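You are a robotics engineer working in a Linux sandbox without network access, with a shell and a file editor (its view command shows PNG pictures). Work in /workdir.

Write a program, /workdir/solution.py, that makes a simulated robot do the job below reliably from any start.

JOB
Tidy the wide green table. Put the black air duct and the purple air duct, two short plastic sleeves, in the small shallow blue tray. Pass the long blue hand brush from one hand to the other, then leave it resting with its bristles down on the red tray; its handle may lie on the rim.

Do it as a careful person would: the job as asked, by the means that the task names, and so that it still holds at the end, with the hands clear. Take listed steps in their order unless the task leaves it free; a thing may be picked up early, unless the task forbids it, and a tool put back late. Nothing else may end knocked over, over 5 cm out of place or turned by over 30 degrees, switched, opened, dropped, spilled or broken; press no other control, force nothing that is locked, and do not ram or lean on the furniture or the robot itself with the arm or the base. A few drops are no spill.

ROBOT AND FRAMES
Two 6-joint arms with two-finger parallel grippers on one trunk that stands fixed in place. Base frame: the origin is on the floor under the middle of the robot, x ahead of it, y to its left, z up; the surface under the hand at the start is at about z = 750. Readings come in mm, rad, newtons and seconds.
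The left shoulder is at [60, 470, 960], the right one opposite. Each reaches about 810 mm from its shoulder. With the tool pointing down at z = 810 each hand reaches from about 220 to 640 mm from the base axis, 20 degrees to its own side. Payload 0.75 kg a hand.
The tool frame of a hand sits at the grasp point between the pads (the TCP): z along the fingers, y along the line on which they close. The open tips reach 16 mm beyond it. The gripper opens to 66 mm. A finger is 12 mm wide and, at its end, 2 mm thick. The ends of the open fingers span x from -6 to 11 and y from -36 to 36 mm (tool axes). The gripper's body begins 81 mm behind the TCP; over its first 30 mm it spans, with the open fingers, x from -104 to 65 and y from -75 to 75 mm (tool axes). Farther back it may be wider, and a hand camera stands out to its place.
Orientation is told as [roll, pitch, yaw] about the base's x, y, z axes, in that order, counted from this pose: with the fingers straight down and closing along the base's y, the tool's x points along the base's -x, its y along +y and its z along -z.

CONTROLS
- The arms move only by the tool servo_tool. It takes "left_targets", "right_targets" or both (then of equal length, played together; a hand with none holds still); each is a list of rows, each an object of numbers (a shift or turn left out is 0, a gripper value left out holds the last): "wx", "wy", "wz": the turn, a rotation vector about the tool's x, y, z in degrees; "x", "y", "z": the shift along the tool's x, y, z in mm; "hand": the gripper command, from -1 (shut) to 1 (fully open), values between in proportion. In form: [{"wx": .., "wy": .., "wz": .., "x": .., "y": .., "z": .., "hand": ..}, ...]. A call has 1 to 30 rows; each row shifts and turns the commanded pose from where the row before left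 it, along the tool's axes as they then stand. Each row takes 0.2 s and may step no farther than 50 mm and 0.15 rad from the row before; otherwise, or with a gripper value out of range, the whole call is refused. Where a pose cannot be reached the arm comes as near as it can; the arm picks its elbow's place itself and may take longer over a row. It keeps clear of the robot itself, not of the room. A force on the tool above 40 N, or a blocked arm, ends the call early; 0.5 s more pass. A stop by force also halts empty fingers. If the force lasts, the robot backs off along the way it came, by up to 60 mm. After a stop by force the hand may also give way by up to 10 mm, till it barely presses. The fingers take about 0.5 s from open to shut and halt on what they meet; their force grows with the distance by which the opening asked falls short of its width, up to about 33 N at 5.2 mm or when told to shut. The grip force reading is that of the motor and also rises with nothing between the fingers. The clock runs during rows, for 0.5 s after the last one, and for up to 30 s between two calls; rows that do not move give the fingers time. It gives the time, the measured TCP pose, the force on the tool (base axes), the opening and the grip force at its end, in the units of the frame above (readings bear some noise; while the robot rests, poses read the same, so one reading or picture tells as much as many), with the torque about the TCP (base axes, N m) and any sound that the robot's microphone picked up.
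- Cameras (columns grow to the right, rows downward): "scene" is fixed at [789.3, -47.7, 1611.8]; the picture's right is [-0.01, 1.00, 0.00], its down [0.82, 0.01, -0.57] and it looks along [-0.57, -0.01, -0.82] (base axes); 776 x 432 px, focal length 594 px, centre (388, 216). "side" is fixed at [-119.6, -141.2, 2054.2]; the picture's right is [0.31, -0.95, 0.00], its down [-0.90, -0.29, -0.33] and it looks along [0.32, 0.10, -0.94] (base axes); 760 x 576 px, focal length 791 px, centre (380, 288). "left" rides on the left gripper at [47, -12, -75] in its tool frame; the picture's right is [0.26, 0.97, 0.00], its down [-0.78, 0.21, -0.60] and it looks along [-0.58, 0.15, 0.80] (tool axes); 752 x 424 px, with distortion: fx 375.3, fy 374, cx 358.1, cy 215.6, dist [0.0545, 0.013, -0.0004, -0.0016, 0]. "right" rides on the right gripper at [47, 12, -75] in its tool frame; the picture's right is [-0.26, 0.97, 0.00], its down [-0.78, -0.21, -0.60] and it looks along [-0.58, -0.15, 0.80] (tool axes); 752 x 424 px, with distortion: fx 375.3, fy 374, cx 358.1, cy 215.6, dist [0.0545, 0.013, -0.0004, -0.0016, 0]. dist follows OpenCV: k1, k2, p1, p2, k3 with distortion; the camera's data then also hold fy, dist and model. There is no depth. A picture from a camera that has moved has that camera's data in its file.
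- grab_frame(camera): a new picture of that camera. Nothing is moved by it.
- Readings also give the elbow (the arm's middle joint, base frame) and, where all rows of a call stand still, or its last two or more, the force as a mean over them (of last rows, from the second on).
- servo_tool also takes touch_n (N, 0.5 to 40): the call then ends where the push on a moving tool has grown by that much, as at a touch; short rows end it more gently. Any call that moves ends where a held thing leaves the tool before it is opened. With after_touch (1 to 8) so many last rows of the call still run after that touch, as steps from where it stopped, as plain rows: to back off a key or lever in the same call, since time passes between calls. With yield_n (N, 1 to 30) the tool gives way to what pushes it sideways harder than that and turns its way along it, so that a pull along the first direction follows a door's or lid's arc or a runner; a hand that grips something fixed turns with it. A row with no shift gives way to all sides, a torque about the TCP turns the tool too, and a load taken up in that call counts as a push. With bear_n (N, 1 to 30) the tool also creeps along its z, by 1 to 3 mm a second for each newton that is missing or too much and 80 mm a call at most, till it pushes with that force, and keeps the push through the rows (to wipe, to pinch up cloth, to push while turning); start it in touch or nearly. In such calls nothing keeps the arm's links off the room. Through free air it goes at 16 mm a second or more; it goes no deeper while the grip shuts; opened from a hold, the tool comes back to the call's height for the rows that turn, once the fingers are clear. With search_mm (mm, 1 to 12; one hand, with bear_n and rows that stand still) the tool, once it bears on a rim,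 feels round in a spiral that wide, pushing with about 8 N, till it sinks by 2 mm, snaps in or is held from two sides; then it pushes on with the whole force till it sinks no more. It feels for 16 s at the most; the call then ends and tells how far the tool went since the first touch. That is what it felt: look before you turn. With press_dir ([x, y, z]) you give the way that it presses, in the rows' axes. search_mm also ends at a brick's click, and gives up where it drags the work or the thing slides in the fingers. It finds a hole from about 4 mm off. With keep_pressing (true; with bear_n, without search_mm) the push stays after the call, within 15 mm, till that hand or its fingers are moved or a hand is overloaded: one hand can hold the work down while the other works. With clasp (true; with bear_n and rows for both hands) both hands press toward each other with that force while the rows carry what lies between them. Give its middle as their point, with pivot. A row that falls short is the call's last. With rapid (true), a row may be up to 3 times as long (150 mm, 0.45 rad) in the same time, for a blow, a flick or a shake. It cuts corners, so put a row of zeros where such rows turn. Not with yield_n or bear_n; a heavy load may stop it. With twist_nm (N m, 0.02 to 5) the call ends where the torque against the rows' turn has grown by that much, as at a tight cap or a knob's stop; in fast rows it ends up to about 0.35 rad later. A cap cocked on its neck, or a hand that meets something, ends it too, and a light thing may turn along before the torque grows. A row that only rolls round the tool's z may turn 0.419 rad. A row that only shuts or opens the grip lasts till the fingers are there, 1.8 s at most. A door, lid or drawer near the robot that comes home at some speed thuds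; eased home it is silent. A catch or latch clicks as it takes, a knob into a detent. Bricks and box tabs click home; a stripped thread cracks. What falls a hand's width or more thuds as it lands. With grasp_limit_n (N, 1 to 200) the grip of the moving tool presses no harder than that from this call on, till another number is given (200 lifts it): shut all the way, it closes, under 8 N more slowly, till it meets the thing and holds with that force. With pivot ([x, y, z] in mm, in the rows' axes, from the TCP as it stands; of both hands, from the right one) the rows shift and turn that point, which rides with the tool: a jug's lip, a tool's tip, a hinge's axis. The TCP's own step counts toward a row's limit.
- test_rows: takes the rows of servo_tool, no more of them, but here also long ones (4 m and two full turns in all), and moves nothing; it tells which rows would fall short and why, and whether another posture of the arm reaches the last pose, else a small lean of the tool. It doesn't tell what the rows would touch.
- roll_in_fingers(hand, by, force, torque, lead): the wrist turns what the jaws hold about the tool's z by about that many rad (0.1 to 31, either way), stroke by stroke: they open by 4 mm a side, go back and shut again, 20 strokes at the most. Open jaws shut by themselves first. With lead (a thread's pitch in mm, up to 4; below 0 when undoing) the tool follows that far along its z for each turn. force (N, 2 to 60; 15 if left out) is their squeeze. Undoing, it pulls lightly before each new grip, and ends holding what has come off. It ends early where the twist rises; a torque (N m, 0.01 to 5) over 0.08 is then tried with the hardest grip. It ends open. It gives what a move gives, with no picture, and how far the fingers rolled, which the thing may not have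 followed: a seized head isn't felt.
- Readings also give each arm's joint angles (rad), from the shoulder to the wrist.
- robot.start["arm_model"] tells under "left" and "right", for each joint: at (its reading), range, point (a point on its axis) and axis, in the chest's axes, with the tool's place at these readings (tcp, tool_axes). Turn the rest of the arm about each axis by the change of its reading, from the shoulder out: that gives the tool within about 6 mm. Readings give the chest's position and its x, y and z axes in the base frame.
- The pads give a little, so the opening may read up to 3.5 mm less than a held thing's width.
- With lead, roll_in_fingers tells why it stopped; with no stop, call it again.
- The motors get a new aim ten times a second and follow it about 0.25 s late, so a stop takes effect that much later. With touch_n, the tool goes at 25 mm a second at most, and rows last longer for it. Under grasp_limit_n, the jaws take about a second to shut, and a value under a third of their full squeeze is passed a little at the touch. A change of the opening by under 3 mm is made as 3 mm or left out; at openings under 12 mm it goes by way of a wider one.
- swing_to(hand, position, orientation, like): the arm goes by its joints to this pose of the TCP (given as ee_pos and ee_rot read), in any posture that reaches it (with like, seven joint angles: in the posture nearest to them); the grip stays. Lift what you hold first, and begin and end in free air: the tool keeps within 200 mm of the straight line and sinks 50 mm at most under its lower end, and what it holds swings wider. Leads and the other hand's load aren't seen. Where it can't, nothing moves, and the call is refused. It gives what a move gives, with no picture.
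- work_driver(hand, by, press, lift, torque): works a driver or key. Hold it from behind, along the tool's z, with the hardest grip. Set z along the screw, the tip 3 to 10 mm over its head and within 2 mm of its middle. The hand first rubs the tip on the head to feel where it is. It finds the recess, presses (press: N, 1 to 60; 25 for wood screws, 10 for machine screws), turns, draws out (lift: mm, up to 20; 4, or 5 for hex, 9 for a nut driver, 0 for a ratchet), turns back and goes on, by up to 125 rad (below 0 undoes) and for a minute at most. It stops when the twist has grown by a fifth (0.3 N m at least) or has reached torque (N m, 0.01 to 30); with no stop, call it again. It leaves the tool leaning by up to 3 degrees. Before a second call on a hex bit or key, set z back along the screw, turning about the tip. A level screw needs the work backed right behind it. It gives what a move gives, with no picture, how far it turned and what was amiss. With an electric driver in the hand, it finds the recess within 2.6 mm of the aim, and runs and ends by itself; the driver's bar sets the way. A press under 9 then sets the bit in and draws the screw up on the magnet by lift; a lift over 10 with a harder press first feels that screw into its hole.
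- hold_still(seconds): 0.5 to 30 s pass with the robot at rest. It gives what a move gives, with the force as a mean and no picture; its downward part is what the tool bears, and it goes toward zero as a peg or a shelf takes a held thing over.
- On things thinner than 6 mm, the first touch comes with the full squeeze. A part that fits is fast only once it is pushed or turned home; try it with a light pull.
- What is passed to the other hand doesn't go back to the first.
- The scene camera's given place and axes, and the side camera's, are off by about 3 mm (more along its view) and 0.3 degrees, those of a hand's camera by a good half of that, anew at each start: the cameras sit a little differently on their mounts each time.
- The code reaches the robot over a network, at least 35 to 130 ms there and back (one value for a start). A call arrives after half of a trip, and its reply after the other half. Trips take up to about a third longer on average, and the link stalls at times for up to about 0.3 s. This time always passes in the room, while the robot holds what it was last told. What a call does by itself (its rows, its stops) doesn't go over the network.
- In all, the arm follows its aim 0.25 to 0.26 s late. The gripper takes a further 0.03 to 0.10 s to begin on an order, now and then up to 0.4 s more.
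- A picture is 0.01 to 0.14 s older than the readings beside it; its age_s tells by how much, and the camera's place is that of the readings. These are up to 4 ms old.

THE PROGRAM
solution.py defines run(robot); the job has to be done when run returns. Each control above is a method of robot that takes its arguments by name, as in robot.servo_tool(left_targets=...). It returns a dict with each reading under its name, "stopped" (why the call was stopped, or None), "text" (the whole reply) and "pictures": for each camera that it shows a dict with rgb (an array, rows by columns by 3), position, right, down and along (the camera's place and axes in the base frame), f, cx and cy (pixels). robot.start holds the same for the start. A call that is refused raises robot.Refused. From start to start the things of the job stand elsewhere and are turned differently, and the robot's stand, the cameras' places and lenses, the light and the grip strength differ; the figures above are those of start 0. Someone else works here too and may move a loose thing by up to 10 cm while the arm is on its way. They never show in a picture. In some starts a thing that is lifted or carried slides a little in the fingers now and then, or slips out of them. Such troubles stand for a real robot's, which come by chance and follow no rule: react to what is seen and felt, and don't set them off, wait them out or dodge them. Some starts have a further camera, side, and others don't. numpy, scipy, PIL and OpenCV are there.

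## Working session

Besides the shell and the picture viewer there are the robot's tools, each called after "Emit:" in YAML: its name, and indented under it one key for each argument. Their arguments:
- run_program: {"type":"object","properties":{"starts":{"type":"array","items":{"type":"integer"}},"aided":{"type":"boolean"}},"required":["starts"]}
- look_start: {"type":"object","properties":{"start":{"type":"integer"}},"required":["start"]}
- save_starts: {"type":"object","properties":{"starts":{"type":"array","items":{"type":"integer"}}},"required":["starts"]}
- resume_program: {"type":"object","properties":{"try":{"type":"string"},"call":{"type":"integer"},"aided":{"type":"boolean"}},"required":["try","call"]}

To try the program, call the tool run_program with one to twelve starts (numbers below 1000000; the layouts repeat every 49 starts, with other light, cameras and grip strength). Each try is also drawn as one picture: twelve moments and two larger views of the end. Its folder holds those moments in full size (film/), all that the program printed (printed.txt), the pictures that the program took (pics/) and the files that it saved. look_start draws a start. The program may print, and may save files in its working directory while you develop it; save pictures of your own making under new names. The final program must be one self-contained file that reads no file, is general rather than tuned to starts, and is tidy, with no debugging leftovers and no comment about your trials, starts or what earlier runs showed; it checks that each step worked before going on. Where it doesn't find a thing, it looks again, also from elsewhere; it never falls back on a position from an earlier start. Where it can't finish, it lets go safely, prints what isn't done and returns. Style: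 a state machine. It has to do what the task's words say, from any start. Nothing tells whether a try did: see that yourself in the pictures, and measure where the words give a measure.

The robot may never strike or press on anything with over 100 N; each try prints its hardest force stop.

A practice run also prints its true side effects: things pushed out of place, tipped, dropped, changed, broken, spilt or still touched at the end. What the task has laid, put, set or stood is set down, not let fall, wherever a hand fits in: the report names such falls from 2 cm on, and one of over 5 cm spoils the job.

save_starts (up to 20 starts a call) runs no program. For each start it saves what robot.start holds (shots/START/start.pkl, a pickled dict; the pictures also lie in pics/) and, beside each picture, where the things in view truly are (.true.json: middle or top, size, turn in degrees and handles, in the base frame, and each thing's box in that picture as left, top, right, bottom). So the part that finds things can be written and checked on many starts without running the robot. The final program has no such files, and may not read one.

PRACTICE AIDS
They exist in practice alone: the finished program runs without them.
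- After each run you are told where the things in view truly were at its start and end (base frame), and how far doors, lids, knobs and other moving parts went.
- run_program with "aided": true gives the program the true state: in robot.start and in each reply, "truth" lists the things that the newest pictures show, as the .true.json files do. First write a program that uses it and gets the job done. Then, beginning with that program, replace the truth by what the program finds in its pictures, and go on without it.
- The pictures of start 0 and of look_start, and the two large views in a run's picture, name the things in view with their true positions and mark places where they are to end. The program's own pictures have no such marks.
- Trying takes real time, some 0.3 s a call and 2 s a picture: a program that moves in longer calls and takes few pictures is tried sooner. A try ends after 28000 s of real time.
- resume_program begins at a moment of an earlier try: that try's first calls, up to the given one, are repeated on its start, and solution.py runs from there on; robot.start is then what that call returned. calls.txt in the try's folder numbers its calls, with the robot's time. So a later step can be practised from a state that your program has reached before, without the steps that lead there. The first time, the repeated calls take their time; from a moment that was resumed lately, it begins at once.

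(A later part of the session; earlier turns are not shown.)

```bash
cd /workdir; cat src/40*.py src/45*.py
```

```text
# ------------------------------------------------------------------ the arms

class Linkage:
    """One arm's kinematics: waist, shoulder, elbow and a wrist of three crossing axes."""

    def __init__(self, model, chest):
        self.used = [i for i, (low, high) in enumerate(model["range"]) if high > low]
        at = np.array(model["at"])[self.used]
        self.limits = np.array(model["range"])[self.used]
        points = carry(chest, np.array(model["point"])[self.used])
        axes = unit(np.array(model["axis"])[self.used])
        self.shoulder = points[1]
        upper, fore = points[2] - points[1], points[4] - points[2]
        tool = carry(chest, model["tcp"]) - points[4]
        self.upper, self.fore, self.tool = (np.linalg.norm(v) for v in (upper, fore, tool))
        self.signs = np.sign([axes[0, 2], 1, 1, axes[3] @ fore, 1, axes[5] @ tool])
        ahead = heading(self.signs[0] * at[0])
        self.upper_rise = math.atan2(upper[2], upper @ ahead) + at[1]  # both with the joints at zero
        self.fore_rise = math.atan2(fore[2], fore @ ahead) + at[1] + at[2]
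        self.rest_axes = turn((0, -math.pi / 2, 0)) @ TOOL_DOWN

    def joints(self, q):
        """Where the shoulder, the elbow and the wrist are."""
        ahead, rise, pitch = heading(self.signs[0] * q[0]), self.upper_rise - q[1], q[1] + q[2] - self.fore_rise
        elbow = self.shoulder + self.upper * (math.cos(rise) * ahead + math.sin(rise) * UP)
        return self.shoulder, elbow, elbow + self.fore * (math.cos(pitch) * ahead - math.sin(pitch) * UP)

    def forward(self, q):
        a = q * self.signs
        forearm = Rotation.from_euler("ZY", [a[0], a[1] + a[2] - self.fore_rise])
        axes = (forearm * Rotation.from_euler("XYX", a[3:])).as_matrix()
        return pose(self.joints(q)[2] + self.tool * axes[:, 0], axes @ self.rest_axes)

    def spare(self, T):
        """How much farther from the shoulder the wrist could be than it is with the tool at T."""
        wrist = T[..., :3, 3] - self.tool * T[..., :3, 2]
        return self.upper + self.fore - np.linalg.norm(wrist - self.shoulder, axis=-1)

    def solve(self, T, near=None):
        """The joint angles for a pose: nearest to given ones, or else with the wrist bent down."""
        x, y, z = T[:3, 3] - self.tool * T[:3, 2] - self.shoulder
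        span = self.upper + self.fore - max(self.spare(T), 0.01)
        waist, rise = math.atan2(y, x), math.atan2(z, math.hypot(x, y))
        upper, fore = (math.acos(np.clip((a * a + span * span - b * b) / (2 * a * span), -1, 1))
                       for a, b in ((self.upper, self.fore), (self.fore, self.upper)))
        shoulder, pitch = self.upper_rise - rise - upper, fore - rise
        M = Rotation.from_euler("ZY", [waist, pitch]).as_matrix().T @ T[:3, :3] @ self.rest_axes.T
        options = []
        for s in (1, -1):
            wrist = (math.atan2(s * M[1, 0], -s * M[2, 0]), s * math.acos(np.clip(M[0, 0], -1, 1)),
                     math.atan2(s * M[0, 1], s * M[0, 2]))
            q = np.array([waist, shoulder, pitch + self.fore_rise - shoulder, *wrist]) * self.signs
            options.append(q if near is None else near + wrap(q - near))
        return options[0] if near is None else min(options, key=lambda q: np.abs(q - near).sum())

    def play(self, q):
        """How far the joints are from the nearest of their limits."""
        return min((q - self.limits[:, 0]).min(), (self.limits[:, 1] - q).min())


def tool_pose(reply, side):
    return pose(reply[f"{side}_ee_pos"],
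                Rotation.from_euler("xyz", reply[f"{side}_ee_rot"]).as_matrix() @ TOOL_DOWN)


class Stopped(Exception):
    """A move ended early: by a force, a blocked arm or a lost load."""

    def __init__(self, arm, why):
        super().__init__(why)
        self.arm = arm


class Arm:
    """Moves one hand to true poses, allowing for its joints' friction and its readings' error."""

    def __init__(self, robot, side, note):
        start = robot.start
        self.robot, self.side, self.note = robot, side, note
        self.link = Linkage(start["arm_model"][side], pose(start["chest position"]))
        self.update(start)
        self.camera = inverse(self.reading) @ picture_pose(start["pictures"][side])
        self.aim = self.reading              # the commanded pose
        self.way = np.zeros(6)               # which way each joint last went
        self.lag_up = np.array([3, 13, 4, 5, 7, 5]) / 1000    # how far each joint trails its command
        self.lag_down = np.array([-2, -20, -11, -3, -5, -6]) / 1000
        self.skew = np.zeros(6)              # the step from the read pose to the true one
        self.skew_known = False
        self.load, self.grip = None, None    # the held thing, and its pose in the tool frame
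        self.sag = 0.0                       # the angle by which that may sink between the pads
        self.troubles = []                   # the poses at which something went wrong

    def update(self, reply):
        self.reading = tool_pose(reply, self.side)
        self.q = self.link.solve(self.reading, np.array(reply[f"{self.side}_joint angles"])[self.link.used])
        self.opening = reply[f"{self.side}_grip_width"]

    def see_at(self, reading):
        self.reading, self.q = reading, self.link.solve(reading, self.q)

    @property
    def pose(self):
        return nudged(self.reading, self.skew)

    def as_read(self, T):
        return nudged(T, -self.skew)

    def pose_at(self, q):
        return nudged(self.link.forward(q), self.skew)

    def stretch(self, T):
        """The cost of reaching as far as T, one pose or many; inf where it is too far."""
        spare = self.link.spare(T - pose(self.skew[:3]) + np.eye(4))
        return np.where(spare < 8, math.inf, short_of(spare, 65, 15))

    def twist(self, T):
        """The cost of the joints' angles at T, and of earlier troubles near it; inf at a joint's limit."""
        q = self.link.solve(self.as_read(T))
        play = self.link.play(q)
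        if play < 0.08:
            return math.inf
        troubles = sum(12 * math.exp(-(offset(T, where, 100) / 30) ** 2) for where in self.troubles)
        return short_of(play, 0.3, 0.12) + short_of(abs(q[4]), 0.5, 0.15) + troubles

    def strain(self, T):
        stretch = float(self.stretch(T))
        return stretch + (self.twist(T) if stretch < math.inf else 0)

    def weight_factor(self, q):
        """The shoulder trails the more in lifting, the farther out the wrist is."""
        shoulder, _, wrist = self.link.joints(q)
        return np.array([1, (np.linalg.norm((wrist - shoulder)[:2]) / 400) ** 1.5, 1, 1, 1, 1])

    def send(self, rows, **options):
        for i in range(0, len(rows), 30):
            try:
                reply = self.robot.servo_tool(**{f"{self.side}_targets": rows[i:i + 30]}, **options)
            except self.robot.Refused as refusal:
                self.aim = self.reading
                raise Stopped(self, str(refusal)) from refusal
            self.note(reply)
            if reply["stopped"]:
                self.aim = self.reading
                raise Stopped(self, reply["stopped"])

    def follow(self, path, **options):
        """Leads the joints through these angles, each commanded ahead by its expected lag."""
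        last = self.q
        lag = self.link.solve(self.aim, last) - last
        rows, driven = [], np.zeros(6, bool)
        for q in path:
            going = np.abs(q - last) > 0.0012
            self.way = np.where(going, np.sign(q - last), self.way)
            lag = np.where(going, np.where(self.way > 0, self.lag_up, self.lag_down * self.weight_factor(q)), lag)
            last = np.where(going, q, last)
            driven |= going
            aim = self.link.forward(q + lag)
            step = step_between(self.aim, aim)
            count = math.ceil(max(np.linalg.norm(step[:3]) / 48, np.linalg.norm(step[3:]) / 0.145, 0.1))
            for _ in range(count):
                local = (step.reshape(2, 3) / count) @ self.aim[:3, :3]
                values = [*local[0], *np.degrees(local[1])]
                rows.append(dict(zip(("x", "y", "z", "wx", "wy", "wz"), map(float, values))))
                self.aim = nudged(self.aim, step / count)
        self.send(rows, **options)
        self.learn_lag(driven)

    def learn_lag(self, driven):
        """Notes how far the joints trail. More than friction explains means that the robot cut the command short."""
        lag, factor = self.link.solve(self.aim, self.q) - self.q, self.weight_factor(self.q)
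        up, down = np.clip(lag, -0.008, 0.03), np.clip(lag, -0.045 * factor, 0.008)
        self.lag_up = np.where(driven & (self.way > 0), up, self.lag_up)
        self.lag_down = np.where(driven & (self.way < 0), down / factor, self.lag_down)
        likely = np.where(self.way > 0, up, down)
        self.debug_lag(lag, likely)  # DEV
        if np.abs(lag - likely)[driven].max(initial=0) > 0.012:
            self.aim = self.link.forward(self.q + likely)

    def line(self, q, T, pace, long_way=False):
        """Joint angles along the straight line from q to the true pose T, about pace mm apart."""
        start = self.link.forward(q)
        step = step_between(start, self.as_read(T))
        if long_way:
            step[3:] -= 2 * math.pi * unit(step[3:])
        count = math.ceil(max(np.linalg.norm(step[:3]), 260 * np.linalg.norm(step[3:]), 0.1) / pace)
        path = []
        for k in range(1, count + 1):
            q = self.link.solve(nudged(start, step * k / count), q)
            path.append(q)
        return path

    def sweep(self, q, T, pace):
        """Joint angles from q to the true pose T, all joints turning evenly."""
        change = self.link.solve(self.as_read(T)) - q
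        poses = [self.link.forward(q + change * t) for t in np.linspace(0, 1, 9)]
        steps = np.array([step_between(a, b) for a, b in zip(poses, poses[1:])])
        length = max(np.linalg.norm(steps[:, :3], axis=1).sum(), 260 * np.linalg.norm(steps[:, 3:], axis=1).sum(),
                     150 * np.abs(change).max(), 0.1)
        count = math.ceil(length / pace)
        return [q + change * k / count for k in range(1, count + 1)]

    def ways(self, q, T, pace):
        """The smooth paths from q to the true pose T, the plainest first."""
        end = self.link.solve(self.as_read(T))
        about_vertical = abs(unit(step_between(self.pose_at(q), T)[3:])[2]) > 0.95
        for long_way in (False, True)[:1 + bool(about_vertical)]:
            path = self.line(q, T, pace, long_way)
            smooth = np.abs(np.diff([q] + path, axis=0)).max() < 0.012 * pace
            if smooth and np.abs(path[-1] - end).max() < 0.01 and min(map(self.link.play, path)) > 0.03:
                yield path
        yield self.sweep(q, T, pace)

    def move(self, T, pace=20.0, within=None):
        """Goes straight to the true pose T, and corrects till it is within that many mm."""
        self.follow(self.line(self.q, T, pace))
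        for _ in range(3 if within else 0):
            if self.miss(T) < within:
                break
            self.follow(self.line(self.q, T, pace))

    def draw_back(self, by):
        self.move(self.pose @ pose((0, 0, -by)), pace=12.0)

    def miss(self, T):
        return offset(self.pose, T, 100)

    def set_opening(self, opening):
        self.send([{"hand": float(np.clip(2 * opening / FULL_OPENING - 1, -1, 1))}])

    def bodies(self, margin):
        """The arm's and the hand's bodies, with their poses in the base frame."""
        shoulder, elbow, wrist = self.link.joints(self.q)
        links = [link_solid(shoulder - 90 * UP, shoulder - 50 * UP, 60), link_solid(shoulder, elbow, 28),
                 link_solid(elbow, wrist, 30)]
        return ([(s, np.eye(4), margin) for s in links]
                + [(s, self.pose @ T, margin) for s, T in hand_bodies(self.opening)])

    def holds(self):
        return self.load is not None and self.opening > 12

    def points(self, T):
        """Points all over the hand at T, and over its load, as far down as that may sink."""
        points = carry(T, hand_points(self.opening))
        if self.load is None:
            return points
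        load = carry(T @ self.grip, self.load.points)
        load[:, 2] -= self.sag * np.linalg.norm(load[:, :2] - T[:2, 3], axis=1)
        return np.vstack([points, load])

    def shows(self, T, points):
        """The share of the points that the hand's camera would see from T, past the fingers."""
        local = carry(inverse(T), points)
        seen = carry(inverse(self.camera), local)
        free = (np.abs(seen[:, :2]) < seen[:, 2:] * (0.85, 0.5)).all(axis=1)
        for solid, place in hand_bodies(self.opening, with_palm=False):
            free &= solid.entry(self.camera[:3, 3] - place[:3, 3], local - place[:3, 3]) > 1
        return free.mean()
# ------------------------------------------------------------------ what is known of the table

def loose(shift, angle):
    """The spread of a pose that may be off in every way."""
    return np.diag([shift] * 3 + [angle] * 3)


RIGID = loose(1e-3, 1e-5)


def at_rest(thing, T, shift, angle):
    """The spread of a thing that rests at T: on something level, unless it lies askew."""
    if not thing.askew:
        return np.diag([shift, shift, 0.3, 1e-3, 1e-3, angle if thing.period else 1e-4])
    turns = T[:3, :3].T * np.array([[angle], [angle], [angle if thing.period else 1e-4]])
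    return block_diag(np.diag([shift, shift, shift / 3]), turns)


def in_fingers(hand, T, shift, angle):
    """The spread of a held thing at T: it may slide and pivot between the pads, and be off in every way."""
    x, y, z = hand[:3, :3].T
    pivot = np.r_[np.cross(y, T[:3, 3] - hand[:3, 3]), y]
    return np.vstack([loose(shift, angle), np.r_[5 * x, 0, 0, 0], np.r_[5 * z, 0, 0, 0], 0.14 * pivot])


def distance(A, B):
    return np.linalg.norm(A[:2, 3] - B[:2, 3])


def gap(points, bodies):
    """The least distance between the points and the bodies, up to 40 mm; below zero they overlap."""
    low, high = points.min(axis=0), points.max(axis=0)
    least = 40.0
    for solid, T, _ in bodies:
        corners = carry(T, solid.corners)
        near_low, near_high = corners.min(axis=0) - max(least, 0), corners.max(axis=0) + max(least, 0)
        if (near_low < high).all() and (low < near_high).all():
            near = points[((near_low < points) & (points < near_high)).all(axis=1)]
            least = solid.depth(carry(inverse(T), near)).min(initial=least)
    return least


class World:
    """The things' poses and the arms, kept up to date from the pictures and the readings."""

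    def __init__(self, robot):
        self.robot = robot
        self.things = make_things()
        self.arms = {side: Arm(robot, side, self.note) for side in ("left", "right")}
        self.fixed = [c for c in ("scene", "side") if c in robot.start["pictures"]]
        self.camera_poses = {}
        self.cells = np.stack(np.meshgrid(np.arange(*WORK_AREA[:2], 8.0), np.arange(*WORK_AREA[2:], 8.0),
                                          [TABLE_Z + 20], indexing="ij"), -1)[:, :, 0]
        self.white = np.zeros(self.cells.shape[:2], np.uint8)
        self.clutter_away = np.full(self.white.shape, 100.0, np.float32)
        self.near_edge = math.inf   # the table is known to reach this near to the robot

    def note(self, reply):
        for arm in self.arms.values():
            arm.update(reply)

    def other(self, arm):
        return next(a for a in self.arms.values() if a is not arm)

    def holder(self, thing):
        return next((arm for arm in self.arms.values() if arm.load is thing), None)

    def resting(self):
        return [t for t in self.things.values() if t.pose is not None and not self.holder(t)]

    def in_the_way(self, thing=None):
        """The bodies of the resting things but this one."""
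        return [(s, t.pose, 1.0) for t in self.resting() if t is not thing for s in t.obstacle]

    def obstacles(self, but=None):
        return self.in_the_way(but) + [(PLATFORM, np.eye(4), 0.0)]

    def around(self, arm):
        """All that this arm has to keep clear of, the other arm and its load included."""
        other = self.other(arm)
        load = [(s, other.pose @ other.grip, 0.0) for s in other.load.obstacle] if other.load else []
        return self.obstacles() + other.bodies(0.0) + load

    def support(self, points):
        """The height of the table or the tray under each point."""
        height = np.full(len(points), TABLE_Z)
        for tray in self.resting():
            if tray.size:
                inset = tray.inset(points)
                height += np.where(inset > TRAY_RIM, TRAY_FLOOR, tray.size[2]) * (inset > 0)
        return height

    def settled(self, thing, middle, attitude):
        """The pose in which a thing comes to rest with its middle over a point, tipping lengthwise as it must."""
        across = np.cross(UP, attitude[:, 0 if thing.period or abs(attitude[2, 2]) > 0.5 else 2])
        poses = []
        for pitch in np.radians(np.arange(-30, 31, 3)):
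            axes = turn(unit(across) * pitch) @ attitude
            T = pose(middle - axes @ thing.middle, axes)
            points = carry(T, thing.points)
            poses.append(shifted(T, UP * (self.support(points) - points[:, 2]).max()))
        return min(poses, key=lambda T: carry(T, thing.middle)[2])

    def note_clutter(self, view):
        """Marks where this picture shows the white parts that are no business of the job."""
        cells = self.cells.reshape(-1, 3)
        at = view.project(cells)
        known = view.inside(at)
        known[known] = ~view.blocked(cells[known], self.in_the_way())
        if known.any():
            self.white.reshape(-1)[known] = sample(view.maps["white"], at[known]) > 0.5
        solid = cv2.morphologyEx(self.white, cv2.MORPH_OPEN, np.ones((2, 2), np.uint8))
        self.clutter_away = 8.0 * np.minimum(cv2.distanceTransform(1 - solid, cv2.DIST_L2, 3), 12) - 4

    def clutter_gap(self, points):
        at = np.clip((points[:, :2] - self.cells[0, 0, :2]) / 8, 0, np.array(self.white.shape) - 1)
        return np.maximum(sample(self.clutter_away, at[:, ::-1]), points[:, 2] - TABLE_Z - CLUTTER_HEIGHT).min()

    def view(self, camera):
        picture = self.robot.grab_frame(camera=camera)["pictures"][camera]
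        view = View(picture)
        view.standing = [(PLATFORM, np.eye(4), 0.0)]
        for arm in self.arms.values():
            if arm.side == camera:
                arm.see_at(view.pose @ inverse(arm.camera))
                view.pose = arm.pose @ arm.camera
                view.riding = [(s, inverse(arm.camera) @ T, 1.5) for s, T in hand_bodies(arm.opening, with_palm=False)]
            else:
                view.standing += arm.bodies(4.0)
        view.pose = self.camera_poses.get(camera, view.pose)
        return view

    def loads(self, but=None):
        """The bodies of the held things but this one."""
        return [(s, arm.pose @ arm.grip, 4.0) for arm in self.arms.values()
                if arm.load and arm.load is not but for s in arm.load.obstacle]

    def refine(self, view, thing, T, reaches, spread):
        """Fits one thing to a picture, from the pose T on."""
        guess = Guess(thing.shape, T, spread)
        guess.hiders = self.in_the_way(thing) + self.loads(thing)
        jiggle(view, guess)
        fit(view, [guess], RIGID, reaches)
        return guess

    def ways_to_lie(self, view, thing, T):
        """The poses in which a thing may lie if it shows about where it would at T."""
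        if not thing.askew:
            return [T]
        eye, poses = view.pose[:3, 3], []
        ray = carry(T, thing.middle * (0, 0, 1)) - eye
        for attitude in thing.attitudes:
            attitude = turn(UP * yaw_of(T) * bool(thing.period)) @ attitude
            for height in TABLE_Z + np.arange(18, 130, 20):
                middle = eye + ray * (height - eye[2]) / ray[2] + attitude[:, 0] * thing.middle[0]
                rest = self.settled(thing, middle, attitude)
                if abs(carry(rest, thing.middle * (0, 0, 1))[2] - height) < 12:
                    poses.append(rest)
        return poses

    def seek(self, view, thing):
        """Seeks a thing all over a picture: its pose and how surely it is there, or None."""
        places = search(view, thing, self.in_the_way(thing) + self.loads(thing))
        if thing.askew and thing.pose is not None:
            places.append((thing.pose, 0.7))
        best = None
        for place, score in places:
            for T in self.ways_to_lie(view, thing, place):
                guess = self.refine(view, thing, T, (10, 6, 4, 3), at_rest(thing, T, 12.0, 0.12))
                merit = (score if not thing.askew else score ** 0.3) * guess.closeness
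                self.debug_seek(thing, place, score, guess)  # DEV
                shunned = any(distance(guess.pose, wrong) < 25 for wrong in thing.not_at)
                if guess.confirmed() and score * guess.share > 0.2 and not shunned and (not best or merit > best[1]):
                    best = guess.pose, merit
        return best

    def track(self, view, holder, shift, angle):
        """Finds how a thing now sits in the fingers; tells whether the picture shows it there."""
        thing, T = holder.load, holder.pose @ holder.grip
        guess = self.refine(view, thing, T, (16, 10, 6, 4, 3), in_fingers(holder.pose, T, shift, angle))
        if guess.confirmed():
            holder.grip = inverse(holder.pose) @ guess.pose
        thing.pose = holder.pose @ holder.grip
        return guess

    def survey(self, things):
        """Checks these things with the fixed cameras, and seeks those that are not where they were."""
        views = {camera: self.view(camera) for camera in self.fixed}
        for thing in things:
            if self.holder(thing):
                guess = self.track(views["scene"], self.holder(thing), 2.0, 0.02)
                self.debug(views["scene"], [guess], None, "held")  # DEV
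                continue
            if thing.pose is not None:
                spread = at_rest(thing, thing.pose, 10.0, 0.06)
                checks = [self.refine(view, thing, thing.pose, (5, 3, 3), spread) for view in views.values()]
                best = max(checks, key=lambda g: g.seen * g.confirmed())
                if best.confirmed() and offset(best.pose, thing.pose, 80) > 9:
                    thing.pose = best.pose
                if best.confirmed() or not any(g.refuted() for g in checks):
                    continue
            found = [s for s in (self.seek(view, thing) for view in views.values()) if s]
            thing.pose = max(found, key=lambda s: s[1])[0] if found else None
        for camera, view in views.items():
            guesses = [Guess(t.shape, t.pose, at_rest(t, t.pose, 1.5, 0.01)) for t in self.resting() if not t.askew]
            align(view, guesses, 0.015)
            fit(view, guesses, loose(4.0, 0.005), (6, 4, 3))
            if sum(g.confirmed() for g in guesses) >= 2:
                self.camera_poses[camera] = view.pose
            self.note_clutter(view)
            self.debug(view, guesses + [Guess(t.shape, t.pose, RIGID) for t in self.resting() if t.askew], None, camera)  # DEV

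    def look(self, arm, target=None, anew=False):
        """Takes a picture with a hand's camera, to learn the hand's true pose and the things' poses.

        Tells whether the target is there: True, False, or None where the picture leaves it open.
        """
        view = self.view(arm.side)
        expected = view.pose
        widest, play = (0.05, loose(4.0, 0.02)) if arm.skew_known else (0.17, loose(9.0, 0.05))
        guesses = {t: Guess(t.shape, t.pose, at_rest(t, t.pose, 3.0, 0.02)) for t in self.resting() if not t.askew}
        askew = [t for t in self.resting() if t.askew]
        for guess in guesses.values():
            guess.hiders = self.loads() + [(s, t.pose, 4.0) for t in askew for s in t.obstacle]
        align(view, list(guesses.values()), widest)
        fit(view, list(guesses.values()), play, (16, 12, 8, 5, 3))
        marks = {t: g for t, g in guesses.items() if g.confirmed()}
        if not marks:
            view.pose = expected
        if target and not (target in marks or target.askew or self.holder(target)):
            found = self.seek(view, target)
            if found:
                marks[target] = guesses[target] = Guess(target.shape, found[0], at_rest(target, found[0], 6.0, 0.05))
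        if marks:
            fit(view, list(marks.values()), play, (4, 3, 3), expected)
            arm.skew = step_between(arm.reading, view.pose @ inverse(arm.camera))
            arm.skew_known = True
        for thing, guess in marks.items():
            thing.pose = guess.pose
        if target and target.askew and not self.holder(target):
            found = self.seek(view, target) if anew else None
            T = found[0] if found else target.pose
            if T is not None:
                guesses[target] = self.refine(view, target, T, (10, 6, 4, 3), at_rest(target, T, 5.0, 0.05))
                target.pose = guesses[target].pose if guesses[target].confirmed() else target.pose
        for holder in self.arms.values():
            if holder.load:
                guesses[holder.load] = self.track(view, holder, *((1.0, 0.01) if holder is arm else (5.0, 0.03)))
        if not self.loads():
            self.note_clutter(view)
        self.debug(view, list(guesses.values()), arm)  # DEV
        guess = guesses.get(target)
        return None if guess is None else True if guess.confirmed() else False if guess.refuted() else None

    def travel(self, arm, goal):
        """Takes a hand to a pose, as low as the things and the other arm allow."""
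        bodies, pace = self.around(arm), 24.0 if arm.load else 40.0

        def room(T):
            points = arm.points(T)
            return min(gap(points, bodies), self.clutter_gap(points), points[:, 2].min() - TABLE_Z)

        def raised(T, level):
            return shifted(T, UP * max(level - T[2, 3], 0.0))

        def routes():
            for level in min(arm.pose[2, 3], goal[2, 3]) + np.array([0, 15, 30, 45, 60, 80, 100, 130, 170, 220]):
                start, end = raised(arm.pose, level), raised(goal, level)
                for path in arm.ways(arm.link.solve(arm.as_read(start), arm.q), end, pace):
                    yield min(room(T) for T in [start] + [arm.pose_at(q) for q in path]), start, path, end

        best = None
        for route in routes():
            best = route if best is None or route[0] > best[0] + 2 else best
            if best[0] >= TRAVEL_ROOM:
                break
        _, start, path, end = best
        self.debug_route(arm, best)  # DEV
        if start[2, 3] > arm.pose[2, 3] + 1:
            arm.move(start, pace / 2)
        arm.follow(path)
        if end[2, 3] > goal[2, 3] + 1:
            arm.move(goal, pace / 2)
```

```bash
cd /workdir; cat src/50*.py dev/hooks.py build.py
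```

```text
# ------------------------------------------------------------------ choosing grips and places
# Each plan is the cheapest of many options; costs stand for a stretched arm, little room and the like.

DUCT_WIDTH, HEAD_WIDTH, NECK_WIDTH = 2 * DUCT_RADIUS, 2 * HEAD_HALF_WIDTH, 2 * HANDLE_RADIUS
MOST_COST = 70.0   # a plan that costs more is not worth trying
STAND_OFF = 36.0   # how far short of a grip the hand takes its last look
MEETING_Z = TABLE_Z + RED_TRAY[2] + 32


class Grip:
    """A way to hold a thing: the tool's pose in the thing's frame, and the width between the pads."""

    def __init__(self, point, axes, depth, width, cost, sag=0.0, end=None):
        self.pose = pose(np.asarray(point, float) - axes @ (0.5, 0.0, 15.0 - depth), axes)
        self.width, self.cost = width, cost
        self.sag = sag   # the angle by which the thing may sink
        self.end = end   # the brush's end toward which the hand leans


def cheapest(options, further_cost, limit=MOST_COST):
    """The option of the least total cost, from (first cost, option) pairs: (cost, option), or (inf, None)."""
    best = math.inf, None
    for cost, option in sorted(options, key=lambda pair: pair[0]):
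        if cost >= limit:
            break
        cost += further_cost(option)
        if cost < limit:
            best, limit = (cost, option), cost
    return best


def crowding(world, points, but=None):
    """The cost of the hand's points being near other things; inf where they are in one."""
    room = min(gap(points, world.in_the_way(but)), gap(points, [(PLATFORM, np.eye(4), 0.0)]) - 3)
    if room < -5 or (points[:, 2] - TABLE_Z).min() < 2:
        return math.inf
    return short_of(room, 9, 2.5) + short_of(world.clutter_gap(points), 10, 8)


def duct_grips(duct):
    """Grips across the sleeve, from above, however the duct lies."""
    axis, back = duct.pose[:3, 2], duct.pose[:3, :3].T
    yaws = math.atan2(axis[1], axis[0]) + np.radians(np.arange(-180, 180, 15))
    for yaw, lean in product(yaws, (-20, 0, 10, 20, 30, 40, 48)):
        axes = tool_axes(yaw, math.radians(lean))
        if abs(axes[:, 1] @ axis) < 0.2:
            yield Grip((0, 0, 13 + 3.5 * axis[2]), back @ axes, 8.0, DUCT_WIDTH, (lean / 25) ** 2 + (lean < 0))


def brush_grips():
    """Each hand takes one end of the brush and leans away from the other.

    The head's flat sides hold it the better, the nearer to its balance point. In a grip on the
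    neck the handle's end bears against the hand; that grip may come from the side, too.
    """
    grips = []
    for end, inward, places, leans in (("front", 0.0, (-112, -95, -75, -55), range(0, 61, 10)),
                                       ("rear", math.pi, (5, -15, -35), (0, 11, 22))):
        for x, lean, roll in product(places, leans, (np.eye(3), HALF_TURN)):
            cost = ((x - BRUSH_BALANCE) / 48) ** 4 + ((lean - 15) / 30) ** 2
            axes = tool_axes(inward, math.radians(lean)) @ roll
            grips.append(Grip((x, 0, 52), axes, 13.0, HEAD_WIDTH, cost, 0.06 + abs(x - BRUSH_BALANCE) / 900, end))
    for (x, lean), tilt in product(((40, 30), (48, 38), (54, 43)), (0, -15, 15, -30, 30, -45, 45, -72, 72, -88, 88)):
        axes = turn((math.radians(tilt), 0, 0)) @ tool_axes(math.pi, math.radians(lean))
        depth = 13.0 if abs(tilt) < 60 else 8.0
        grips.append(Grip(handle_axis(x), axes, depth, NECK_WIDTH, 4 + abs(tilt) / 10, 0.16, "rear"))
    return grips


BRUSH_GRIPS = brush_grips()


def fetch_opening(world, thing, grip):
    """The cost of reaching round a thing, and the opening that leaves most room inside and outside the fingers."""
    def cost(opening):
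        points = hand_points(opening)
        way_in = np.vstack([carry(thing.pose @ grip.pose, points - (0, 0, back)) for back in (0, STAND_OFF / 2)])
        return crowding(world, way_in, thing)

    openings = [min(grip.width + 2 * side, FULL_OPENING) for side in (10.5, 7, 4.5, 3)]
    return cheapest([(short_of((o - grip.width) / 2, 10, 2.5), o) for o in openings], cost)


def fetch_options(arm, thing):
    """The grips on a thing that the arm reaches, each with its first cost."""
    grips = BRUSH_GRIPS if thing.name == "brush" else duct_grips(thing)
    options = [(g.cost + arm.strain(thing.pose @ g.pose), g) for g in grips]
    return [(cost, g) for cost, g in options if cost < math.inf]


def wrist_turned(arm, T):
    """The cost of a wrist that is turned far from its middle."""
    q = arm.link.solve(arm.as_read(T))
    return (q[5] / 1.3) ** 2 + (q[3] / 0.8) ** 2


def plan_duct_fetch(world, arm, duct):
    """The cost and the grip with which this hand picks a duct up."""
    options = [(cost + wrist_turned(arm, duct.pose @ g.pose), g) for cost, g in fetch_options(arm, duct)]
    return cheapest(options, lambda grip: fetch_opening(world, duct, grip)[0])


def plan_place(world, arm, thing, held, width, places, further_cost):
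    """The cheapest of these places for a thing, held with the tool at this pose in its frame."""
    costs, poses = (np.array(column) for column in zip(*places))
    points = hand_points(width + 10)

    def further(T):
        cost = arm.twist(T @ held)
        cost += further_cost(T) if cost < math.inf else 0
        return cost + (crowding(world, carry(T @ held, points), thing) if cost < math.inf else 0)

    return cheapest(zip(costs + arm.stretch(poses @ held), poses), further)


def attitudes_to_set_down(thing, lay):
    """How a thing may be set down, with a cost each: upright, or a duct also inverted or as it lay."""
    return [(0.0, np.eye(3))] + [(4.0, UPSIDE_DOWN), (10.0, lay[:3, :3])] * (not thing.period)


def plan_stow(world, arm, alone):
    """Where the held duct is to stand in the tray; while it is alone there, it leaves room for the other."""
    tray, duct, held = world.things["blue tray"], arm.load, inverse(arm.grip)
    others = [(s, t.pose, 0.0) for t in world.resting() if t is not tray for s in t.obstacle]
    places = [(cost + (abs(along) - 33) ** 2 / 40, duct.set_on(tray.pose @ standing(along, 0, yaw, TRAY_FLOOR), attitude))
              for along in ((-33, 33) if alone else (-42, -33, -24, 24, 33, 42))
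              for yaw in np.radians(np.arange(0, 360, 15))
              for cost, attitude in attitudes_to_set_down(duct, arm.pose @ arm.grip)]

    def further(T):
        room = gap(carry(T, duct.points), others)
        return math.inf if room < 1 else short_of(room, 12, 3) + wrist_turned(arm, T @ held)

    return plan_place(world, arm, duct, held, DUCT_WIDTH, places, further)[1]


def brush_rests():
    """The poses, in the red tray's frame, in which the bristles stand on its floor and the handle lies on its rim."""
    inner = np.array(RED_TRAY[:2]) / 2 - TRAY_RIM
    head = box(HEAD_FRONT, HEAD_REAR, -HEAD_HALF_WIDTH, HEAD_HALF_WIDTH, 0, 0)
    toe = np.array([HEAD_FRONT + 4, 0, 0])
    rests = []
    for yaw, across, front in product(np.radians(np.arange(-30, 31, 7.5)), range(-45, 46, 15), (-97, -88, -75, -60, -50)):
        start = np.array([front, across, TRAY_FLOOR])
        to_rim = min((np.sign(d) * side - p) / d for d, side, p in zip(heading(yaw), inner, start) if abs(d) > 1e-6)
        crossing = to_rim + toe[0]
        rise = RED_TRAY[2] - TRAY_FLOOR - (handle_axis(crossing)[2] - HANDLE_RADIUS - 0.5)
        T = pose(start, turn(UP * yaw) @ turn((0, -rise / to_rim, 0))) @ pose(-toe)
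        room = (inner - np.abs(carry(T, head)[:, :2])).min()
        square = abs((start + to_rim * heading(yaw))[1]) < inner[1] - 22
        if room > 11 and square and 36 < crossing < 100:
            cost = short_of(room, 22, 6) + (np.linalg.norm(T[:2, 3]) / 60) ** 2 + (yaw / 0.5) ** 2
            rests += [(cost, T), (cost, pose(axes=HALF_TURN) @ T)]
    return rests


BRUSH_RESTS = brush_rests()


def plan_rest(world, arm, held, width):
    """The cost and the pose of the best rest for the brush, held with the tool at this pose in its frame."""
    tray, brush = world.things["red tray"], world.things["brush"]
    return plan_place(world, arm, brush, held, width, [(cost, tray.pose @ T) for cost, T in BRUSH_RESTS],
                      lambda T: short_of(world.clutter_gap(carry(T, brush.points)), 15, 8))


def laying_costs(world, arm):
    """Tells for a grip what it would cost this hand to lay the brush down with it."""
    return cache(lambda grip: plan_rest(world, arm, grip.pose, grip.width)[0] + 6 * (grip.width == NECK_WIDTH))


def hands_apart(giving, taking):
    """The cost of the two hands being near each other, at these poses in the brush's frame."""
    if abs(giving[0, 3] - taking[0, 3]) < 50:
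        return math.inf
    room = gap(carry(taking, hand_points(HEAD_WIDTH + 22)),
               [(s, giving @ T, 0.0) for s, T in hand_bodies(HEAD_WIDTH + 22)])
    return math.inf if room < 15 else short_of(room, 35, 10)


def plan_meeting(world, holds):
    """The cost and the pose of the brush where two hands meet; holds tells the tool's pose on it for each arm."""
    tray = world.things["red tray"].pose
    left, right = (holds[world.arms[side]] for side in ("left", "right"))
    toward_left = math.pi / 2 if left[0, 3] > right[0, 3] else -math.pi / 2
    steps = np.array(list(product((-60, -30, 0, 30), (-80, -40, 0, 40, 80), (-0.3, 0, 0.3))))
    poses = np.array([standing(tray[0, 3] - 35 + x, tray[1, 3] + 150 + y, toward_left + yaw, MEETING_Z)
                      for x, y, yaw in steps])
    costs = ((steps / (50, 70, 0.4)) ** 2).sum(1) + sum(arm.stretch(poses @ G) for arm, G in holds.items())

    def further(T):
        cost = sum(arm.twist(T @ G @ pose((0, 0, -back))) / 2 for arm, G in holds.items() for back in (0, 70))
        hands = np.vstack([carry(T @ G, hand_points(FULL_OPENING)) for G in holds.values()])
        return cost + (crowding(world, hands, world.things["brush"]) if cost < math.inf else 0)

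    return cheapest(zip(costs, poses), further, 30.0)


def plan_taking(world, giver, held, laying, limit=MOST_COST):
    """The cost and the grip for the hand that takes the brush from the giver's tool at this pose on it."""
    def further(grip):
        cost = laying(grip)
        cost += hands_apart(held, grip.pose) if cost < limit else 0
        return cost + (plan_meeting(world, {giver: held, world.other(giver): grip.pose})[0] if cost < limit else 0)

    return cheapest([(g.cost, g) for g in BRUSH_GRIPS if (g.end == "rear") == (g.pose[0, 3] > held[0, 3])],
                    further, limit)


def plan_brush_fetch(world, giver, limit):
    """The cost and the grip with which this hand picks the brush up for the other to take over and lay down."""
    brush, laying = world.things["brush"], laying_costs(world, world.other(giver))
    least = {end: cheapest([(g.cost, g) for g in BRUSH_GRIPS if g.end != end], laying, limit)[0]
             for end in ("front", "rear")}

    def further(grip):
        cost = fetch_opening(world, brush, grip)[0] - least[grip.end]
        return cost + (plan_taking(world, giver, grip.pose, laying, limit)[0] if cost < math.inf else 0)

    return cheapest([(cost + least[g.end], g) for cost, g in fetch_options(giver, brush)], further, limit)


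def plan_brush_refetch(world, arm, limit):
    """The cost and the grip with which this hand picks the brush up to lay it down itself."""
    brush, laying = world.things["brush"], laying_costs(world, arm)
    return cheapest(fetch_options(arm, brush), lambda grip: fetch_opening(world, brush, grip)[0] + laying(grip), limit)


def free_spots(world, thing, lay):
    """Places on the bare table, between the arms, with room all round for the thing; each with a cost."""
    bodies, places = world.obstacles(thing), []
    for x, y, yaw in product(range(230, 500, 30), range(-110, 200, 30), np.radians(np.arange(0, 360, 30))):
        for cost, attitude in attitudes_to_set_down(thing, lay):
            T = thing.set_on(standing(x, y, yaw), attitude)
            points = carry(T, thing.points)
            if points[points[:, 2] < TABLE_Z + 5, 0].min() > world.near_edge - 20:
                room = min(gap(points, bodies), world.clutter_gap(points))
                if room > 10:
                    places.append((cost + short_of(room, 40, 8) + ((x - 330) / 150) ** 2 + ((y - 30) / 70) ** 2, T))
    return sorted(places, key=lambda place: place[0])[:150]


def plan_spot(world, arm, thing, held, width, spots):
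    """The cost and the pose of the best of these spots for a thing, held with the tool at this pose in its frame."""
    return plan_place(world, arm, thing, held, width, spots, lambda T: 0.0) if spots else (math.inf, None)


def plan_shift(world, arm, thing, limit):
    """The cost and the grip with which this hand moves a thing to where it is easier to take."""
    spots = free_spots(world, thing, thing.pose)

    def further(grip):
        cost = fetch_opening(world, thing, grip)[0]
        return cost + (plan_spot(world, arm, thing, grip.pose, grip.width, spots)[0] if cost < math.inf else 0)

    return cheapest(fetch_options(arm, thing), further, limit)


def plan_view(world, arm, poses, points):
    """The cost and the pose of a hand, turned as one of these poses and back from it, that has the points in view."""
    bodies, points = world.around(arm), points[::max(len(points) // 40, 1)]
    views = [((aside / 60) ** 2 + ((back - 110) / 50) ** 2, T @ pose((aside, 0, -back)))
             for T, aside, back in product(poses, range(-60, 61, 20), (70, 100, 130))]
    return cheapest([(cost + 6 * (1 - arm.shows(V, points)), V) for cost, V in views],
                    lambda V: arm.strain(V) / 3 + short_of(gap(arm.points(V), bodies), 30, 5), 200.0)


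def plan_lookout(world, arm, points, height):
    """The cost and the pose of a hand that looks down on the points from about this height over them."""
    above = points.mean(axis=0) + UP * (height - 110)
    poses = [pose(above, tool_axes(yaw, lean)) for yaw in np.radians(np.arange(-90, 91, 30)) for lean in (-0.3, 0.1, 0.5)]
    return plan_view(world, arm, poses, points)
import pickle as _pickle, time as _time
np.set_printoptions(precision=1, suppress=True, linewidth=170)
DEV = dict(n=0, truth=None, calls=0, t=0.0, noside=False)
class Logged:
    def __init__(self, robot):
        self._r = robot; self.start = robot.start; self.Refused = robot.Refused
        DEV['truth'] = robot.start.get('truth')
        if DEV['noside']: self.start['pictures'].pop('side', None)
    def __getattr__(self, name):
        f = getattr(self._r, name)
        def call(**kw):
            r = f(**kw); DEV['calls'] += 1
            if r.get('truth'): DEV['truth'] = r['truth']
            if 'time_s' in r: DEV['t'] = r['time_s']
            if r.get('stopped'): log('STOP', name, r['stopped'], '|', r['text'][:300].replace('\n', ' / '))
            return r
        return call
def log(*a): print(f"[{DEV['calls']:3d} {DEV['t']:5.1f}]", *a, flush=True)
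def true_of(name, T):
    tr = DEV['truth']
    if not tr: return None
    if isinstance(tr, dict): tr = tr.get('things', [])
    key = {'brush': 'hand brush', 'red tray': 'red reject tray', 'blue tray': 'blue tray'}.get(name, 'air duct')
    c = [t for t in tr if t['name'] == key and 'centre' in t]
    return min(c, key=lambda t: np.linalg.norm(np.array(t['centre']) - T[:3, 3])) if c else None
def I(v): return '[' + ','.join(f'{x:.0f}' for x in v) + ']'
def true_pitch(t):
    d = np.array(t['handles'][0]) - t['centre']
    return np.degrees(np.arctan2(d[2], np.hypot(d[0], d[1])) - np.arctan2(23.7, 84.5))
def tell(name, T):
    h = {'brush': 39, 'red tray': 35, 'blue tray': 14}.get(name, 13)
    c = carry(T, (0, 0, h)); tilt = np.degrees(np.arccos(min(1, T[2, 2])))
    t = true_of(name, T)
    s = name.split()[0][:3] + ('k' if 'black' in name else '') + ('e' + I(c - t['centre']) if t else I(c))
    if name == 'brush':
        e = np.degrees(Rotation.from_matrix(T[:3, :3]).as_euler('xyz'))
        s += f"p{-e[1]:.0f}r{e[0]:.0f}"
        if t: s += f"(p{true_pitch(t):.0f}t{t['tilt']})"
    elif tilt > 1 or (t and t['tilt']): s += f"t{tilt:.0f}" + (f"({t['tilt']})" if t else '')
    return s
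def _debug(self, view, guesses, arm=None, tag=''):
    DEV['n'] += 1
    im = view.rgb[:, :, ::-1].astype(np.uint8).copy()
    names = []
    for g in guesses:
        name = next((t.name for t in self.things.values() if t.shape is g.shape), '?')
        _, at, _, _ = view.outline(g.shape, g.pose, g.hiders + [b for o in guesses if o is not g for b in o.bodies()])
        for p in at: cv2.circle(im, tuple(np.round(p * 8).astype(int).tolist()), 10, (0, 255, 255) if g.confirmed() else (0, 0, 255), -1, cv2.LINE_AA, 3)
        if g.in_view or not g.whole: names.append(f"{tell(name, g.pose)}{g.seen}/{g.telling}{'' if g.confirmed() else '?'}")
    cv2.imwrite(f"dbg_{DEV['n']:03d}.jpg", im, [cv2.IMWRITE_JPEG_QUALITY, 80])
    log(f"pic {DEV['n']} {tag}", *([arm.side[0] + I(arm.pose[:3, 3]) + 'sk' + I(arm.skew[:3]) + I(np.degrees(arm.skew[3:]))] if arm else []), *names)
World.debug = _debug
def _desc(g):
    if g is None: return 'None'
    z=g.pose[:3,2]
    if not g.end: return f"l{np.degrees(np.arccos(-z[2])):.0f}"
    fl='F' if g.pose[0,0]*(1 if g.end=='front' else -1)>0 else 'N'
    return f"{g.pose[0,3]:.0f}{g.end[0]}{np.degrees(np.arcsin(abs(z[0]))):.0f}{fl}"+(f"r{np.degrees(np.arctan2(z[1],-z[2])):.0f}" if abs(z[1])>.01 else '')
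World.debug_plans = lambda self, plans: log('plans', *[f"{a.side}:{c:.1f} {_desc(g)};" for c, g, a in plans])
World.debug_route = lambda self, arm, r: log(f'route {arm.side} room {r[0]:.0f} from', I(r[1][:3, 3]), 'to', I(r[3][:3, 3]), len(r[2]))
World.debug_state = lambda self, job, state: log('==', state.__name__, job.thing and job.thing.name, job.arm and job.arm.side, _desc(job.grip), 'open', job.left.opening, job.right.opening)
_run = run
def run(robot):
    import io, contextlib, traceback
    with open('log.txt', 'w') as f:
        with contextlib.redirect_stdout(f):
            try: _run(Logged(robot))
            except Exception: print(traceback.format_exc())
    lines = open('log.txt').read().splitlines()
    seq = [l.split('==')[1].split() for l in lines if '==' in l]
    print(' '.join(w[0][:4] + (f'({w[2][0]}{w[3]})' if w[0] in ('present', 'lay', 'shift') else '') for w in seq if w[0] != 'choose'))
    print('\n'.join([l[:200] for l in lines if 'STOP' in l][:5] + lines[-1:] if lines[-1] else lines[-8:]))
def _lag(self, lag, likely):
    if np.abs(lag - likely).max() > 0.012: log('lag', self.side, I(1000 * lag), I(1000 * likely), I(self.way))
Arm.debug_lag = _lag
def _seek(self, thing, place, score, g):
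    if DEV.get('seek'): log('  seek', I(place[:3, 3]), f'{score:.2f}', tell(thing.name, g.pose), 'z', I(10 * g.pose[:3, 2]), f'{g.seen}/{g.telling}/{g.in_view} c{g.closeness:.2f}')
World.debug_seek = _seek
"""build.py [final] [extra files...]: joins src/*.py into solution.py"""
import sys, glob, re
args=sys.argv[1:]; final='final' in args; extra=[a for a in args if a!='final']
parts=[open(f).read().rstrip('\n') for f in sorted(glob.glob('/workdir/src/*.py'))]
if not final: parts+= [open(f).read().rstrip('\n') for f in ['/workdir/dev/hooks.py']+extra]
text='\n\n\n'.join(parts)+'\n'
if final: text=''.join(l for l in text.splitlines(True) if not l.rstrip().endswith('# DEV'))
compile(text,'solution.py','exec')
open('/workdir/solution.py','w').write(text)
print(len(text.splitlines()),'lines', 'final' if final else 'dev')
```

```bash
cd /workdir; python3 build.py; ls runs | tail -3
```

```text
1889 lines dev
013_start9
014_start7
015_start20
```

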